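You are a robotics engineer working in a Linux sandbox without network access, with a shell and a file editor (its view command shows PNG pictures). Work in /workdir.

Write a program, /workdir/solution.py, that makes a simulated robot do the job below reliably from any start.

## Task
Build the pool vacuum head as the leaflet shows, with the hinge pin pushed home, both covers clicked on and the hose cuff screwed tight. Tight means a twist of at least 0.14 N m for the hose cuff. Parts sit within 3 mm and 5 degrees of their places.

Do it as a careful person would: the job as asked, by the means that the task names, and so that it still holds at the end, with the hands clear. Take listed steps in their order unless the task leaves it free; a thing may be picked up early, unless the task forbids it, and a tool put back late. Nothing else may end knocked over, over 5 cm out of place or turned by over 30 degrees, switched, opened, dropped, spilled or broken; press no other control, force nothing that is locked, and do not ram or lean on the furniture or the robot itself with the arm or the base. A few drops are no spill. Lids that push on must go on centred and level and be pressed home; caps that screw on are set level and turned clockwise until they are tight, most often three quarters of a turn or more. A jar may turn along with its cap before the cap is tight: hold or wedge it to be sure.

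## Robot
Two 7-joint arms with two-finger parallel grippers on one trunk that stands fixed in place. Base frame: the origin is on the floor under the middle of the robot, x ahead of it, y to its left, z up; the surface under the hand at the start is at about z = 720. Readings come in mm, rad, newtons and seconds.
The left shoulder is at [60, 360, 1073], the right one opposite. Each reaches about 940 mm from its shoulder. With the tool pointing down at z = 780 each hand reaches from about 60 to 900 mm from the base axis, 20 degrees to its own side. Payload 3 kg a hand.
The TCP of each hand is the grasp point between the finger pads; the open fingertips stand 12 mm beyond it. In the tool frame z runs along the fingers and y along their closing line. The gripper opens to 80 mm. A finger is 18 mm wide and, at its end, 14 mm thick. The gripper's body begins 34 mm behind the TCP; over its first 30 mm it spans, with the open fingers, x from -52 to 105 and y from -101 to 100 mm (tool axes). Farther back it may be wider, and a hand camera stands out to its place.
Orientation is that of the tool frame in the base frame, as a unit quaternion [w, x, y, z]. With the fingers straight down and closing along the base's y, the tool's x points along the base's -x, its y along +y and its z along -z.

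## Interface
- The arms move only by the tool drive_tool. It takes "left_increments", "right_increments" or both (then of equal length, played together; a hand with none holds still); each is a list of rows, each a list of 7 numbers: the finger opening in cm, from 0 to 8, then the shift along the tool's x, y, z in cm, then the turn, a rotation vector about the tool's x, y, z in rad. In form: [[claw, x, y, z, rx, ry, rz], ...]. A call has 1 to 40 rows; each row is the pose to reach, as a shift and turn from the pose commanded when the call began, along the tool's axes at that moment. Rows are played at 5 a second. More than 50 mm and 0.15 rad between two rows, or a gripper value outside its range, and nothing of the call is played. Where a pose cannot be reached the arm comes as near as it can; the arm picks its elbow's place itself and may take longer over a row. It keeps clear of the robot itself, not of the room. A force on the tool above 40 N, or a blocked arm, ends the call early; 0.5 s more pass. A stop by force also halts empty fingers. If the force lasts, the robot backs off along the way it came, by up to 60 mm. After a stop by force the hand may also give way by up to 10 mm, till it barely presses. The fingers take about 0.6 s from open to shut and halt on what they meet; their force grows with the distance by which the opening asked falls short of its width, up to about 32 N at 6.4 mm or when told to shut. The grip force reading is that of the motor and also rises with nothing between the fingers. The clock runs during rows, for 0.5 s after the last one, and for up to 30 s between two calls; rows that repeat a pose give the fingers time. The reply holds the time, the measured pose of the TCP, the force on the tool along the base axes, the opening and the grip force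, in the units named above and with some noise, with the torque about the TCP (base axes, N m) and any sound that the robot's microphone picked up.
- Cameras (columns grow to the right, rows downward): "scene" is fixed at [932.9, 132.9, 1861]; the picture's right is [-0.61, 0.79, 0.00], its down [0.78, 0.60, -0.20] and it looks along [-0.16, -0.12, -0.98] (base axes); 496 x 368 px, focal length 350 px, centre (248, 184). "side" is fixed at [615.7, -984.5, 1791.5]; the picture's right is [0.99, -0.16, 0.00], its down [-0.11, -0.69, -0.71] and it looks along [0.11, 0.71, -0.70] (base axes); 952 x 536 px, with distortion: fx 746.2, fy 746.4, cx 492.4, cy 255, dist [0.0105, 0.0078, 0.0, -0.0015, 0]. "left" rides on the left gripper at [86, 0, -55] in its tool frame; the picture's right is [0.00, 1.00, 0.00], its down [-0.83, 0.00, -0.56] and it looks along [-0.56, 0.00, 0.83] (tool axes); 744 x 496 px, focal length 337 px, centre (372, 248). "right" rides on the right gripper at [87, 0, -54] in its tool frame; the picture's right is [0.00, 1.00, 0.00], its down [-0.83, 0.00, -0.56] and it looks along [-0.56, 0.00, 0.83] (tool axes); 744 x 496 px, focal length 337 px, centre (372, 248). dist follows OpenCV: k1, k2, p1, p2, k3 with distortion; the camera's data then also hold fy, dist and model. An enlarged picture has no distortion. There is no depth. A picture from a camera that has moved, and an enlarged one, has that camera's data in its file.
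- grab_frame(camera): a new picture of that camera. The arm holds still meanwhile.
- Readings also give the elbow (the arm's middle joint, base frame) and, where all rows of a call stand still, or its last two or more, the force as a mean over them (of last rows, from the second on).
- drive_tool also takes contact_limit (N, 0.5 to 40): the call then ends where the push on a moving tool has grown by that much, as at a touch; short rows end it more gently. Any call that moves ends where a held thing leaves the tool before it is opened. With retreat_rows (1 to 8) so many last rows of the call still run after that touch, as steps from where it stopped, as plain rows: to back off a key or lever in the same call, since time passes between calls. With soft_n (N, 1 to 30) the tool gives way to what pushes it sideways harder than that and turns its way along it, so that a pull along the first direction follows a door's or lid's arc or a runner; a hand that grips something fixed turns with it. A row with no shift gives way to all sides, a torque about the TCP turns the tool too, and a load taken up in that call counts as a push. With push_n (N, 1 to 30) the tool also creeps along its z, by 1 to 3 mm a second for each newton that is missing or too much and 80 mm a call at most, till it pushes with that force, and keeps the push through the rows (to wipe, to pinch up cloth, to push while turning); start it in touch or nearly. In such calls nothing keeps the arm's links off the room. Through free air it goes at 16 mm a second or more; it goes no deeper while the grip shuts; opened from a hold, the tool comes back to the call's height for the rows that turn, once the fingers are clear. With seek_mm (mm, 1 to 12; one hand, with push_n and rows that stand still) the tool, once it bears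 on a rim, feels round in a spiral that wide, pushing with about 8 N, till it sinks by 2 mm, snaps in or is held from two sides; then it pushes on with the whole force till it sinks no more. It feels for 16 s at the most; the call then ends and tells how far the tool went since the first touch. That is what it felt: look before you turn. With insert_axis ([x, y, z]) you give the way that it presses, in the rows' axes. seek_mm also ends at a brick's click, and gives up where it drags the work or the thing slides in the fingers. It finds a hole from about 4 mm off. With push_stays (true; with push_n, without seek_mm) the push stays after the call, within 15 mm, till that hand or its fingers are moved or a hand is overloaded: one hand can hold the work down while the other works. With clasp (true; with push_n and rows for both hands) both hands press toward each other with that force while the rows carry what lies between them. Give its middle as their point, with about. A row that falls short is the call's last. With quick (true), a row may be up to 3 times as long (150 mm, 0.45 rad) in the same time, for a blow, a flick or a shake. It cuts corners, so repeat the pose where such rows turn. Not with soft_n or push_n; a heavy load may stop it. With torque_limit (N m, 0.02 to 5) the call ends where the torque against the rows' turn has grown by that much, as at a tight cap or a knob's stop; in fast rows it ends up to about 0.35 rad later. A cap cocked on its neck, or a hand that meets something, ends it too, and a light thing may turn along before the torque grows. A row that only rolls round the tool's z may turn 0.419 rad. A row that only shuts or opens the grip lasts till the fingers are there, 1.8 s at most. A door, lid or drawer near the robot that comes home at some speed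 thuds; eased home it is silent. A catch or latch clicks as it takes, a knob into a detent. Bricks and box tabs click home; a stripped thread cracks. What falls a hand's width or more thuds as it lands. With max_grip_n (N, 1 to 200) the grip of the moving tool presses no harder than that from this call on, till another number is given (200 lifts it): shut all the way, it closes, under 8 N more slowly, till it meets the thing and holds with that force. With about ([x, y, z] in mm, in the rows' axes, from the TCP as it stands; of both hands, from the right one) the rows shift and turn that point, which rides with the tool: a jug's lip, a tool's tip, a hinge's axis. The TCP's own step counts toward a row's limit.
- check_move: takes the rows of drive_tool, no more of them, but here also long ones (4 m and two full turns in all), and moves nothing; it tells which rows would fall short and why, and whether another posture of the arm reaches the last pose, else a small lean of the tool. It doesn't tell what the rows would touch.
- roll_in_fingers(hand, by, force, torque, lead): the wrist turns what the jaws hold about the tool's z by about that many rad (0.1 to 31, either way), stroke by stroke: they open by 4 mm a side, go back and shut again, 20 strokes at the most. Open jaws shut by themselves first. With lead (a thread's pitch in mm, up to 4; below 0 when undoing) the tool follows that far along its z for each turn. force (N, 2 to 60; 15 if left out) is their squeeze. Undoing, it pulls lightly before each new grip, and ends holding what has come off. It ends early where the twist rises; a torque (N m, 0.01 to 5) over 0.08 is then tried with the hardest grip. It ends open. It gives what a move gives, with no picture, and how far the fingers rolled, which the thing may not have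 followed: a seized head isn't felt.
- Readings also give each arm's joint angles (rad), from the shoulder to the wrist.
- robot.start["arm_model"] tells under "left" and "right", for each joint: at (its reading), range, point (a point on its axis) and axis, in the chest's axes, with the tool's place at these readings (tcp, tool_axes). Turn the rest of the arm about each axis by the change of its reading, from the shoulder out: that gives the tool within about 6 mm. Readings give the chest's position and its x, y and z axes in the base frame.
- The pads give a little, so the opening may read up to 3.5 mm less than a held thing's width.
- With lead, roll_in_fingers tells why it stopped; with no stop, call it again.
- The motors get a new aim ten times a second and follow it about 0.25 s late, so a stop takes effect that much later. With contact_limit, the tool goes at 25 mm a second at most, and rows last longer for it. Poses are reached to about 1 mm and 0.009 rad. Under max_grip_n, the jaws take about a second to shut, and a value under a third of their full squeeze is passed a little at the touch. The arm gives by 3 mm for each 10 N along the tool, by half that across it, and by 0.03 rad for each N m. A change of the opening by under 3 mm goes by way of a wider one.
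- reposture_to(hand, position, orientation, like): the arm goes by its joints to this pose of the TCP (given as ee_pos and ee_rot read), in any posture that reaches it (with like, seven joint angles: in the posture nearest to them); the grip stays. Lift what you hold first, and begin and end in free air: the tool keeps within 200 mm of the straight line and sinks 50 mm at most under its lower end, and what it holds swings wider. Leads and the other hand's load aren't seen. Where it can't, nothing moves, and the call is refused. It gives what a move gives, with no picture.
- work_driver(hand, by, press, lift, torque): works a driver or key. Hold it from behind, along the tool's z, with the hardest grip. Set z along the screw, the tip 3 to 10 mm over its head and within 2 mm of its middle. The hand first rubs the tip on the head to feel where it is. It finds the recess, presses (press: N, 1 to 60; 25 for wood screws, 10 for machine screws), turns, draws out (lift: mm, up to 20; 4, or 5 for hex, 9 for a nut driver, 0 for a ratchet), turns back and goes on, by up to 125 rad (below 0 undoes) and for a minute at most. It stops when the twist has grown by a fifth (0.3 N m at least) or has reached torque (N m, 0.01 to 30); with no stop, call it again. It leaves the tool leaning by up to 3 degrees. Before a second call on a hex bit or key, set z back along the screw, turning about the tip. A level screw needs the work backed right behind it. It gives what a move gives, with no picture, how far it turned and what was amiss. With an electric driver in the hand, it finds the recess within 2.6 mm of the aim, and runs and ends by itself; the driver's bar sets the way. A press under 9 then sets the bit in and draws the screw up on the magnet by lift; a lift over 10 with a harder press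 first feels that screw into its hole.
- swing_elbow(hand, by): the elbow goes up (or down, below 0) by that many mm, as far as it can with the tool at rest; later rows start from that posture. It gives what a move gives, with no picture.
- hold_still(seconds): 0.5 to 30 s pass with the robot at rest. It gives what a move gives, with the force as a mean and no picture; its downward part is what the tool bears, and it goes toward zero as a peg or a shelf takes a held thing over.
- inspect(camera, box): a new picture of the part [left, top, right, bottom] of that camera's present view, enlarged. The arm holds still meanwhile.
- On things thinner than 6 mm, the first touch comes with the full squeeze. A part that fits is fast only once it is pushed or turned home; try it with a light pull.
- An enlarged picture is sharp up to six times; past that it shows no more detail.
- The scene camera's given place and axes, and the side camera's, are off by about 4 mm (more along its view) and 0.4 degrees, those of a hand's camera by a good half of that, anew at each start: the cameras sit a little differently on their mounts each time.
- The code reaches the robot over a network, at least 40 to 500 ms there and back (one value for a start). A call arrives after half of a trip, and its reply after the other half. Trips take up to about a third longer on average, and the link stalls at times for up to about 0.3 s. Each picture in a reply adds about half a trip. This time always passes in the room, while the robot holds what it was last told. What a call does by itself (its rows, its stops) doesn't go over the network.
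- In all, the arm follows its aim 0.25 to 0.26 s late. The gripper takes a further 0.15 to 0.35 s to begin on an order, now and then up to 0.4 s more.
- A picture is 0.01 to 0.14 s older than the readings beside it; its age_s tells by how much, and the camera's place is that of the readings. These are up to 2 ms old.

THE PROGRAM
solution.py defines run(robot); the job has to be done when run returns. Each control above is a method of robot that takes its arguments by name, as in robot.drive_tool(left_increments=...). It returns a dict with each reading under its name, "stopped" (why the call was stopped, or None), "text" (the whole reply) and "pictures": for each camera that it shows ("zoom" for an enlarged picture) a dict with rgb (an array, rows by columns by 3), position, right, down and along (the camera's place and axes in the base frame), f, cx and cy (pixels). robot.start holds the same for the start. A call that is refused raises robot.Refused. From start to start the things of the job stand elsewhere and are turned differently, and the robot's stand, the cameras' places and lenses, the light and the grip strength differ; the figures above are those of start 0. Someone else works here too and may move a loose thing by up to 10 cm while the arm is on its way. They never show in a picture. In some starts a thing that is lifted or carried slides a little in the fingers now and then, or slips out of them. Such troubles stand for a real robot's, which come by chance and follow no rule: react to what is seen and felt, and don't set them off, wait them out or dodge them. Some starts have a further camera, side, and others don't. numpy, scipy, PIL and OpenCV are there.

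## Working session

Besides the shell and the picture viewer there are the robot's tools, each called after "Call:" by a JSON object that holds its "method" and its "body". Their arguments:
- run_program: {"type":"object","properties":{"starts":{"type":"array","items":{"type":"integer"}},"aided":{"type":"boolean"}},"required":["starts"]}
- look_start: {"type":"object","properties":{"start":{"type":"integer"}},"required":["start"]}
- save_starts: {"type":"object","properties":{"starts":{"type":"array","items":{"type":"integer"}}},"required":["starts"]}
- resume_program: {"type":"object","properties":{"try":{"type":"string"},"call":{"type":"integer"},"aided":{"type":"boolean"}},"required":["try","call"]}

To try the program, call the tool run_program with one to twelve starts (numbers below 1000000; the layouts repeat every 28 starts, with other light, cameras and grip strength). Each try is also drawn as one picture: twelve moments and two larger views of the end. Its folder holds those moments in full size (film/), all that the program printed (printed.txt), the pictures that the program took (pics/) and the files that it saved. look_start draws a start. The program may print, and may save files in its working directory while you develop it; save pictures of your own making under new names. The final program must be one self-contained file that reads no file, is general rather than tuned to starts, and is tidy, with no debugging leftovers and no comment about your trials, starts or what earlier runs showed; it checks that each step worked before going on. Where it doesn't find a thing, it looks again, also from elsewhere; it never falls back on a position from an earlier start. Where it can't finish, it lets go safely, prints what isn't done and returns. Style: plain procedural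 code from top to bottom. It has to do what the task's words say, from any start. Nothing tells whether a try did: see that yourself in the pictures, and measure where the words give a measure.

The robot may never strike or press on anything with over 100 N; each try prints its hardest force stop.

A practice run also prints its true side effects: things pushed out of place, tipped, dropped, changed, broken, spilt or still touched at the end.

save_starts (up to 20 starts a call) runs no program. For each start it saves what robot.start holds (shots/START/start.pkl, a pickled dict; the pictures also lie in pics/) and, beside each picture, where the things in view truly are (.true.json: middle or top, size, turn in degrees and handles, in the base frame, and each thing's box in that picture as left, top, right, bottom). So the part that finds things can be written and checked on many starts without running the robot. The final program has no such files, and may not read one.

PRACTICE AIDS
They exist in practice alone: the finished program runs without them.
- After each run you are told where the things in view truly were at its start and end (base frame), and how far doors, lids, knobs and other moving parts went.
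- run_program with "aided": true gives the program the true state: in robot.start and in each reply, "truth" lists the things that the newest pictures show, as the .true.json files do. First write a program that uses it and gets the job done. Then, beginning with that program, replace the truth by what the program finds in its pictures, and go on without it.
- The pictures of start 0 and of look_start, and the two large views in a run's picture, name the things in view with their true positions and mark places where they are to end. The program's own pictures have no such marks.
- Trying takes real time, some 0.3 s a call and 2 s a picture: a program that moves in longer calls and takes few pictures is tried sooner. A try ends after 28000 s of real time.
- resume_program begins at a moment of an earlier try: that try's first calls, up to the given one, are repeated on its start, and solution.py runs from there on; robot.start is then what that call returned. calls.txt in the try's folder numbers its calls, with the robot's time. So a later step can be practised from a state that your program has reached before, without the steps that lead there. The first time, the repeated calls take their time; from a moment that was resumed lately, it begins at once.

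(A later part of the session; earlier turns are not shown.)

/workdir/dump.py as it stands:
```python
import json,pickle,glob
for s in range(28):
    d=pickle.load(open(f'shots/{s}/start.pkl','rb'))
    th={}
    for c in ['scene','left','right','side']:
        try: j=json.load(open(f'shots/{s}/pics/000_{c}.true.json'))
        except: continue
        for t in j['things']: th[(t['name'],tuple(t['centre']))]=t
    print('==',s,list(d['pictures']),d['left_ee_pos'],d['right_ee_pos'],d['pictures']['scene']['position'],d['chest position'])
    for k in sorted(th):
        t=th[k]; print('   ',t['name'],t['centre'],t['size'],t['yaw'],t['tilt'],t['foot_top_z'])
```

View /workdir/m0.png

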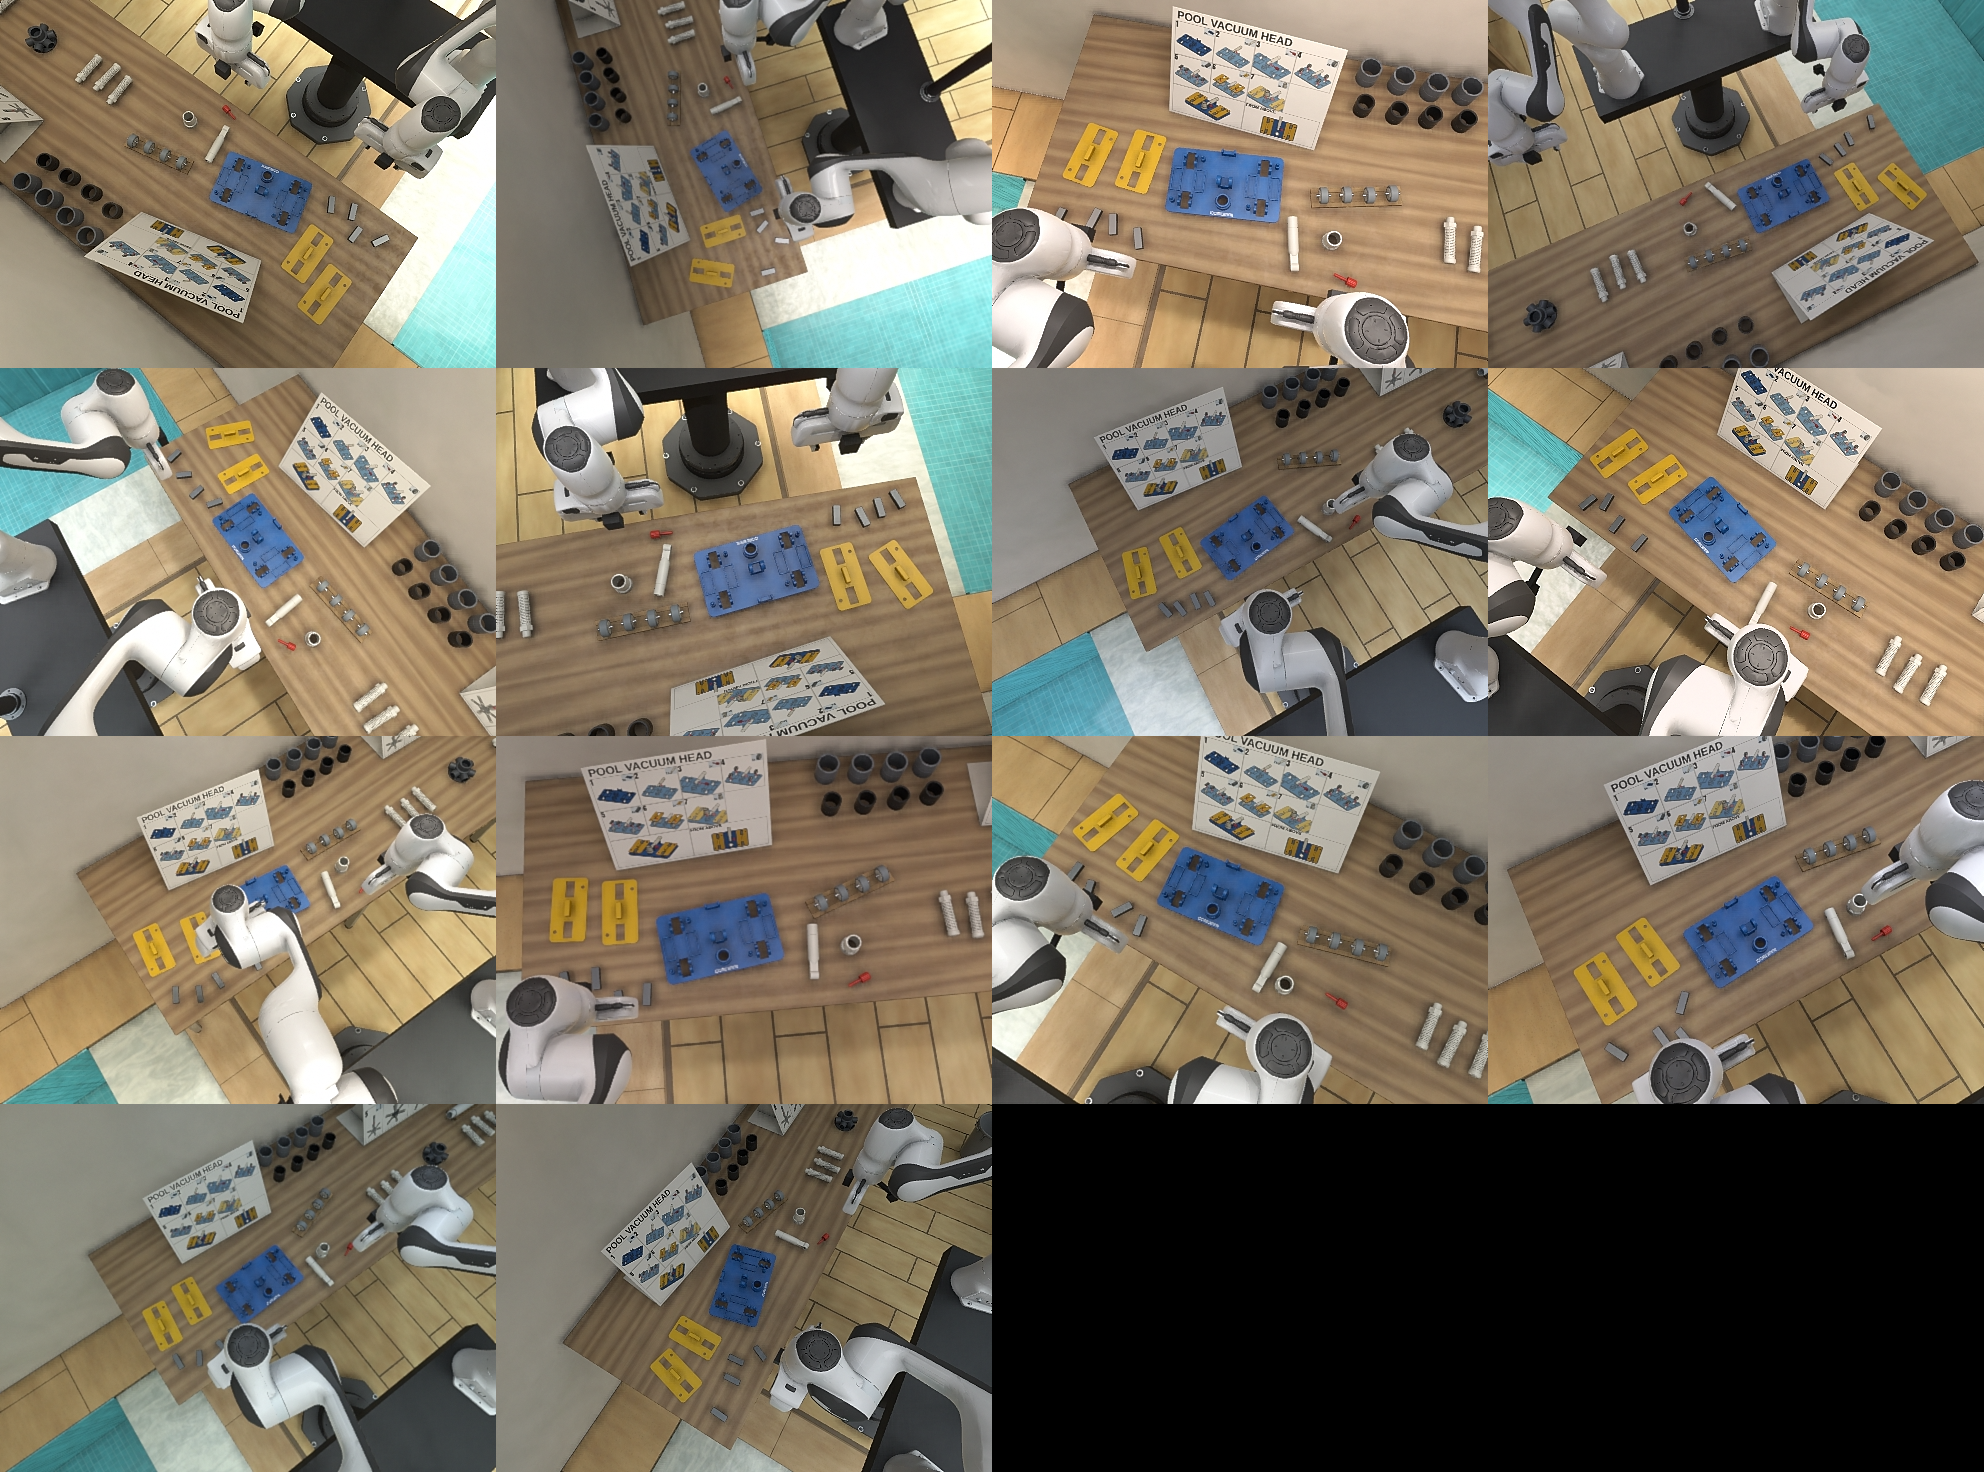

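```bash
cd /workdir; python3 dump.py > dump.txt; grep == dump.txt; python3 - <<'E'
import re,collections,numpy as np,json,pickle
D=collections.defaultdict(list)
for s in range(28):
    th={}
    for c in ['scene','left','right','side']:
        try: j=json.load(open(f'shots/{s}/pics/000_{c}.true.json'))
        except: continue
        for t in j['things']: th[(t['name'],tuple(t['centre']))]=t
    for t in th.values(): D[t['name']].append(t['centre']+[t['yaw'],t['tilt']]+t['size'])
for k,v in D.items():
    v=np.array(v); print(k,len(v),v.min(0),v.max(0))
E
```

```text
== 0 ['scene', 'right', 'left', 'side'] [512.3, 268.1, 972.2] [587.6, -169.7, 1039.7] [ 932.9  132.9 1861. ] [-0.1, -0.2, 1073.1]
== 1 ['scene', 'right', 'left', 'side'] [591.1, 277.9, 966.9] [601.2, -201.3, 1069.9] [ 728.7  245.7 1928.3] [-0.1, -0.1, 1073.1]
== 2 ['scene', 'right', 'left', 'side'] [513.0, 232.0, 1045.1] [490.8, -212.9, 1068.5] [ 480.6  -65.6 1858.6] [0.0, -0.0, 1073.2]
== 3 ['scene', 'right', 'left', 'side'] [570.1, 236.8, 968.7] [376.0, -636.3, 1008.6] [ 953.9 -257.5 1977.2] [-0.0, 0.1, 1073.0]
== 4 ['scene', 'right', 'left', 'side'] [567.2, 323.9, 1020.9] [510.5, -169.7, 1064.7] [ 525.8 -237.8 1864.8] [0.1, 0.1, 1073.1]
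== 5 ['scene', 'right', 'left', 'side'] [583.1, 244.8, 1051.8] [628.5, -225.9, 974.2] [ 991.2  -19.5 1829.6] [-0.1, 0.0, 1072.9]
== 6 ['scene', 'right', 'left', 'side'] [483.9, 177.4, 1032.9] [632.3, -245.4, 977.5] [ 502.   229.2 1853.3] [-0.0, 0.1, 1073.0]
== 7 ['scene', 'right', 'left', 'side'] [478.9, 200.2, 1033.1] [544.5, -223.4, 1069.1] [ 538.8 -190.5 1844.7] [-0.0, 0.0, 1073.0]
== 8 ['scene', 'right', 'left', 'side'] [646.3, 256.1, 1026.9] [537.1, -200.6, 1037.9] [ 346.2  416.1 2164.3] [0.2, -0.1, 1073.0]
== 9 ['scene', 'right', 'left', 'side'] [559.6, 293.0, 1008.6] [465.3, -718.6, 968.7] [ 471.     4.  1991.6] [-0.0, -0.1, 1073.0]
== 10 ['scene', 'right', 'left', 'side'] [534.4, 206.8, 999.1] [519.1, -213.8, 1022.7] [ 503.4 -157.4 1863.8] [0.1, -0.1, 1073.2]
== 11 ['scene', 'right', 'left', 'side'] [507.4, 295.2, 1017.8] [631.8, -208.6, 1042.3] [ 481.6  235.7 1832.8] [0.1, -0.1, 1073.1]
== 12 ['scene', 'right', 'left', 'side'] [534.6, 265.4, 1064.8] [603.1, -253.5, 1008.6] [ 498.3  291.2 1841.1] [-0.0, -0.0, 1073.0]
== 13 ['scene', 'right', 'left', 'side'] [517.4, 283.7, 1027.0] [578.4, -279.5, 1011.9] [ 578.   414.9 1804.6] [-0.1, -0.0, 1073.1]
== 14 ['scene', 'right', 'left', 'side'] [522.9, 252.1, 1004.1] [639.8, -259.1, 1039.2] [ 496.8  127.1 1839.7] [0.0, 0.1, 1073.0]
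== 15 ['scene', 'right', 'left', 'side'] [630.1, 290.9, 983.5] [632.1, -295.1, 1002.2] [ 841.4  244.3 1829.8] [-0.0, -0.1, 1073.0]
== 16 ['scene', 'right', 'left', 'side'] [572.9, 302.9, 1060.1] [629.9, -229.8, 977.1] [ 720.5  -28.7 1869. ] [-0.1, -0.0, 1073.1]
== 17 ['scene', 'right', 'left', 'side'] [494.3, 213.3, 1004.1] [651.2, -207.7, 1011.6] [1026.7  178.2 1832.5] [0.1, -0.1, 1072.9]
== 18 ['scene', 'right', 'left', 'side'] [584.5, 295.1, 971.7] [639.7, -161.2, 987.3] [ 458.8 -813.8 1234.4] [-0.1, 0.1, 1073.0]
== 19 ['scene', 'right', 'left', 'side'] [591.3, 261.8, 1021.1] [630.6, -251.4, 1045.4] [1112.6  570.8 1594.9] [0.0, -0.2, 1073.2]
== 20 ['scene', 'right', 'left', 'side'] [636.7, 230.7, 1026.4] [538.6, -263.6, 1027.2] [ 541.4 -231.3 1807.6] [0.0, -0.1, 1073.0]
== 21 ['scene', 'right', 'left', 'side'] [478.2, 251.3, 1015.3] [467.8, -715.6, 990.0] [ 471.  -296.3 2010.4] [0.1, -0.0, 1072.9]
== 22 ['scene', 'right', 'left', 'side'] [627.1, 296.3, 989.2] [637.3, -228.3, 1041.3] [ 867.5  232.9 1889.8] [0.0, -0.2, 1073.1]
== 23 ['scene', 'right', 'left', 'side'] [478.2, 238.6, 972.8] [644.2, -228.3, 1067.0] [ 524.6  368.  1855.8] [0.0, -0.0, 1073.0]
== 24 ['scene', 'right', 'left', 'side'] [477.0, 243.7, 1008.2] [475.1, -707.1, 976.6] [ 363.8 -569.7 2249.5] [-0.1, -0.0, 1073.2]
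== 25 ['scene', 'right', 'left', 'side'] [466.8, 257.3, 1055.2] [505.3, -238.3, 1045.0] [ 525.9   -2.9 1839.7] [0.0, -0.1, 1072.9]
== 26 ['scene', 'right', 'left', 'side'] [474.2, 253.0, 983.6] [536.4, -166.1, 1043.7] [ 677.3  -76.7 1849.5] [0.1, -0.0, 1072.9]
== 27 ['scene', 'right', 'left', 'side'] [534.4, 237.7, 993.9] [503.2, -163.8, 1054.8] [ 511.8  316.8 1839.8] [0.1, -0.1, 1073.1]
vacuum head plate 28 [ 725.   26.  749. -103.    0.  300.  180.   58.] [815.  67. 749. -66.   0. 300. 180.  58.]
pole handle 28 [ 641. -212.  733. -112.    0.   27.  139.   27.] [ 719. -140.  733.  -66.    0.   27.  139.   27.]
hinge pin 28 [ 586. -336.  730. -114.   18.   59.   20.   21.] [ 765. -169.  730.  -58.   18.   59.   20.   21.]
vacuum head wheel 112 [ 804. -405.  748. -115.    3.   38.   44.   44.] [ 930. -145.  748.  -65.    3.   38.   44.   44.]
ballast weight 112 [ 603.  164.  728. -132.    0.   20.   56.   16.] [755. 499. 728. -54.   0.  20.  56.  16.]
wheel cover 56 [ 785.  255.  730. -116.    0.   92.  172.   21.] [926. 461. 730. -65.   0.  92. 172.  21.]
hose cuff 28 [ 667. -334.  748. -125.    0.   46.   46.   56.] [ 765. -195.  748.  -57.    0.   46.   46.   56.]
wheel rest 20 [ 812. -305.  725. -115.    0.  240.   52.   10.] [ 893. -235.  725.  -65.    0.  240.   52.   10.]
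slotted lateral 13 [ 751. -691.  734.  -92.   90.   32.   28.  120.] [ 766. -552.  734.  -87.   90.   32.   28.  120.]
```

```bash
cd /workdir; mkdir -p dev; cat > dev/base.py <<'E'
import numpy as np, cv2, pickle, time
from scipy.spatial.transform import Rotation as Rot
from PIL import Image

def q2R(q):
    return Rot.from_quat([q[1],q[2],q[3],q[0]]).as_matrix()
def R2q(R):
    x,y,z,w=Rot.from_matrix(R).as_quat(); return [float(w),float(x),float(y),float(z)]
def Rz(a): return Rot.from_rotvec([0,0,a]).as_matrix()
def Ry(a): return Rot.from_rotvec([0,a,0]).as_matrix()
def Rx(a): return Rot.from_rotvec([a,0,0]).as_matrix()
DOWN=np.diag([-1.,1,-1])
class S: pass
st=S()
def init(robot):
    st.robot=robot; st.last=robot.start; st.n=0
    st.pose={h:(np.array(robot.start[h+'_ee_pos']),q2R(robot.start[h+'_ee_rot'])) for h in('left','right')}
    st.grip={h:min(8.0,robot.start[h+'_finger_gap']/10) for h in('left','right')}
def meas(h): return np.array(st.last[h+'_ee_pos']),q2R(st.last[h+'_ee_rot'])
def move(h,p,R=None,g=None,step=40,astep=0.12,hold=0,**kw):
    p0,R0=meas(h)
    if R is None: R=R0
    if g is not None: st.grip[h]=g
    d=R0.T@(np.array(p,float)-p0); rv=Rot.from_matrix(R0.T@R).as_rotvec()
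    n=int(max(1,np.ceil(np.linalg.norm(d)/step),np.ceil(np.linalg.norm(rv)/astep)))
    rows=[[st.grip[h]]+list(d/10*k/n)+list(rv*k/n) for k in range(1,n+1)]
    rows+= [rows[-1]]*hold
    r=st.robot.drive_tool(**{h+'_increments':[[float(x) for x in r] for r in rows]},**kw)
    st.last=r
    p1,R1=meas(h)
    print(h,'->',np.round(p,1),'got',p1,'angerr',round(np.linalg.norm(Rot.from_matrix(R1.T@R).as_rotvec()),4),r['stopped'],'F',r[h+'_force'],'gap',r[h+'_finger_gap'],'pics',list(r.get('pictures',{})))
    return r
def save(name,r):
    pickle.dump({k:v for k,v in r.items()},open(name+'.pkl','wb'))
def shot(h,name):
    r=st.robot.grab_frame(camera=h); save(name,r); return r
def zoom(h,box,name):
    r=st.robot.inspect(camera=h,box=box); save(name,r); return r
E
cat > dev/e1.py <<'E'
def run(robot):
    init(robot)
    r=zoom('scene',[170,0,360,150],'z0'); print(r['text']); print({k:(v if k!='rgb' else v.shape) for k,v in r['pictures']['zoom'].items()})
    zoom('scene',[175,15,270,90],'z1')
    zoom('scene',[260,25,355,100],'z2')
    zoom('scene',[175,55,270,130],'z3')
    zoom('scene',[245,70,340,145],'z4')
    r=move('right',[720,0,950],DOWN)
    print(r['text'])
    r=shot('right','a'); print(r['text'])
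    r=move('right',[820,0,950],Ry(-0.3)@DOWN)
    r=shot('right','b')
E
cat dev/base.py dev/e1.py > solution.py
```

```text
(no output)
```

Call:
{"method": "run_program", "body": {"starts": [2], "aided": true}}

```text
start 2: the program ran to its end; ended at 6 s after 9 calls; force stops 0; side effects: none; picture: runs/003_start2/film.png
truly, at the start (base frame, mm): vacuum head plate middle [793.0, 43.0, 749.0], turned -85.0 degrees; pole handle middle [672.0, -161.0, 733.0], turned -78.0 degrees; hinge pin middle [610.0, -302.0, 730.0], turned -105.0 degrees; vacuum head wheel middle [810.0, -215.0, 748.0], turned -77.0 degrees; ballast weight middle [617.0, 452.0, 728.0], turned -100.0 degrees; vacuum head wheel middle [823.0, -274.0, 748.0], turned -77.0 degrees; ballast weight middle [634.0, 361.0, 728.0], turned -102.0 degrees; vacuum head wheel middle [835.0, -333.0, 748.0], turned -77.0 degrees; ballast weight middle [630.0, 308.0, 728.0], turned -75.0 degrees; vacuum head wheel middle [850.0, -391.0, 748.0], turned -77.0 degrees; ballast weight middle [607.0, 234.0, 728.0], turned -70.0 degrees; wheel cover middle [806.0, 425.0, 730.0], turned -99.0 degrees; wheel cover middle [815.0, 284.0, 730.0], turned -95.0 degrees; hose cuff middle [698.0, -254.0, 748.0], turned -67.0 degrees
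truly, at the end (base frame, mm): vacuum head plate middle [793.0, 43.0, 749.0], turned -85.0 degrees; pole handle middle [672.0, -161.0, 733.0], turned -78.0 degrees; hinge pin middle [610.0, -302.0, 730.0], turned -105.0 degrees; vacuum head wheel middle [810.0, -215.0, 748.0], turned -77.0 degrees; ballast weight middle [617.0, 452.0, 728.0], turned -100.0 degrees; vacuum head wheel middle [823.0, -274.0, 748.0], turned -77.0 degrees; ballast weight middle [634.0, 361.0, 728.0], turned -102.0 degrees; vacuum head wheel middle [835.0, -333.0, 748.0], turned -77.0 degrees; ballast weight middle [630.0, 308.0, 728.0], turned -75.0 degrees; vacuum head wheel middle [850.0, -391.0, 748.0], turned -77.0 degrees; ballast weight middle [607.0, 234.0, 728.0], turned -70.0 degrees; wheel cover middle [806.0, 425.0, 730.0], turned -99.0 degrees; wheel cover middle [815.0, 284.0, 730.0], turned -95.0 degrees; hose cuff middle [698.0, -254.0, 748.0], turned -67.0 degrees; leaflet middle [1052.0, 27.0, 853.0], turned -95.0 degrees; wheel rest middle [829.0, -303.0, 725.0], turned -77.0 degrees
2.45 times; it has an f, cx and cy of its own
{'position': array([ 480.6,  -65.6, 1858.6]), 'right': array([ 0.1995, -0.9799,  0.    ]), 'down': array([-0.9412, -0.1917, -0.2781]), 'along': array([ 0.2725,  0.0555, -0.9606]), 'f': 1082.3, 'cx': 206.3, 'cy': 451.4, 'age_s': 0.031, 'rgb': (368, 496, 3)}
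right -> [720   0 950] got [ 7.217e+02 -9.000e-01  9.499e+02] angerr 0.0028 None F [0.6, 0.5, 0.7] gap 79.7 pics []
time_s: 3.8
left_ee_pos: [513.2, 232.3, 1045.1]
left_ee_rot: [0.0, 0.0, 1.0, 0.0]
left_force: [-0.1, 0.5, 0.5]
left_wrist_torque: [-0.04, 0.02, 0.02]
left_finger_gap: 80.0
left_gripper_force: 0.0
left_joint angles: [0.159, -0.201, 0.113, 2.365, 0.026, 0.976, 0.255]
left_elbow: [78.7, 348.3, 1399.8]
right_ee_pos: [721.7, -0.9, 949.9]
right_ee_rot: [-0.001, 0.0, 1.0, -0.001]
right_force: [0.6, 0.5, 0.7]
right_wrist_torque: [-0.02, 0.02, -0.03]
right_finger_gap: 79.7
right_gripper_force: 0.0
right_joint angles: [0.363, 0.791, 0.202, 1.211, -0.157, 1.157, 0.569]
right_elbow: [319.2, -248.6, 1237.9]
right joints allow a turn about the tool's z of: [1.571, -4.538]
chest position: [0.1, 0.1, 1073.2]
chest axes: [[1.0, 0.0001, -0.0001], [-0.0001, 1.0, 0.0], [0.0001, 0.0, 1.0]]
taken
right -> [820   0 950] got [817.3   2.4 952.5] angerr 0.0041 None F [-0.7, 0.4, 0.0] gap 79.7 pics []
```

```bash
cd /workdir; ls -R runs/003_start2; cat runs/003_start2/calls.txt; cat runs/003_start2/printed.txt | head -20
```

```text
runs/003_start2:
a.pkl
b.pkl
calls.txt
film
film.png
pics
printed.txt
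solution.py
z0.pkl
z1.pkl
z2.pkl
z3.pkl
z4.pkl

runs/003_start2/film:
00_0s.png
01_0s.png
02_0s.png
03_6s.png
04_6s.png
05_6s.png
06_6s.png
07_6s.png
08_6s.png
09_6s.png
10_6s.png
11_6s.png

runs/003_start2/pics:
000_left.json
000_left.png
000_right.json
000_right.png
000_scene.json
000_scene.png
000_side.json
000_side.png
001_zoom.json
001_zoom.png
002_zoom.json
002_zoom.png
003_zoom.json
003_zoom.png
004_zoom.json
004_zoom.png
005_zoom.json
005_zoom.png
007_right.json
007_right.png
010_right.json
010_right.png
1 0.2 s inspect
2 0.4 s inspect
3 0.7 s inspect
4 0.9 s inspect
5 1.1 s inspect
6 3.8 s drive_tool
7 4.0 s grab_frame
8 5.4 s drive_tool
9 5.6 s grab_frame
2.45 times; it has an f, cx and cy of its own
{'position': array([ 480.6,  -65.6, 1858.6]), 'right': array([ 0.1995, -0.9799,  0.    ]), 'down': array([-0.9412, -0.1917, -0.2781]), 'along': array([ 0.2725,  0.0555, -0.9606]), 'f': 1082.3, 'cx': 206.3, 'cy': 451.4, 'age_s': 0.031, 'rgb': (368, 496, 3)}
right -> [720   0 950] got [ 7.217e+02 -9.000e-01  9.499e+02] angerr 0.0028 None F [0.6, 0.5, 0.7] gap 79.7 pics []
time_s: 3.8
left_ee_pos: [513.2, 232.3, 1045.1]
left_ee_rot: [0.0, 0.0, 1.0, 0.0]
left_force: [-0.1, 0.5, 0.5]
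left_wrist_torque: [-0.04, 0.02, 0.02]
left_finger_gap: 80.0
left_gripper_force: 0.0
left_joint angles: [0.159, -0.201, 0.113, 2.365, 0.026, 0.976, 0.255]
left_elbow: [78.7, 348.3, 1399.8]
right_ee_pos: [721.7, -0.9, 949.9]
right_ee_rot: [-0.001, 0.0, 1.0, -0.001]
right_force: [0.6, 0.5, 0.7]
right_wrist_torque: [-0.02, 0.02, -0.03]
right_finger_gap: 79.7
right_gripper_force: 0.0
right_joint angles: [0.363, 0.791, 0.202, 1.211, -0.157, 1.157, 0.569]
right_elbow: [319.2, -248.6, 1237.9]
```

View /workdir/runs/003_start2/film.png

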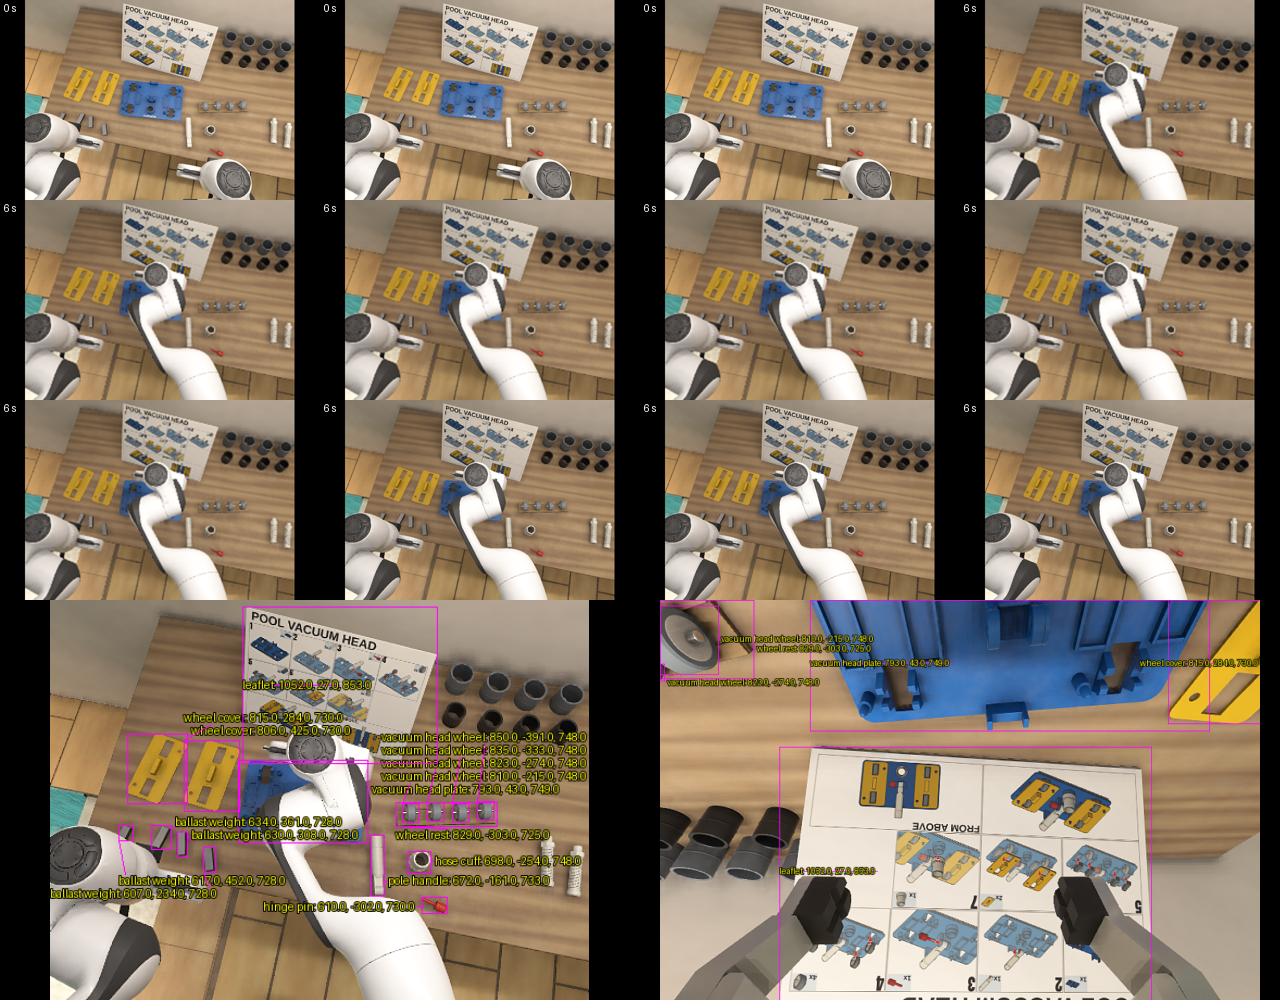

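```bash
cd /workdir; python3 -c "
from PIL import Image
W=Image.new('RGB',(496*4,368*4))
for i in range(4):
    W.paste(Image.open(f'runs/003_start2/pics/00{i+2}_zoom.png').resize((992,736),Image.LANCZOS),((i%2)*992,(i//2)*736))
W.save('m0.png')"
```

```text
(no output)
```

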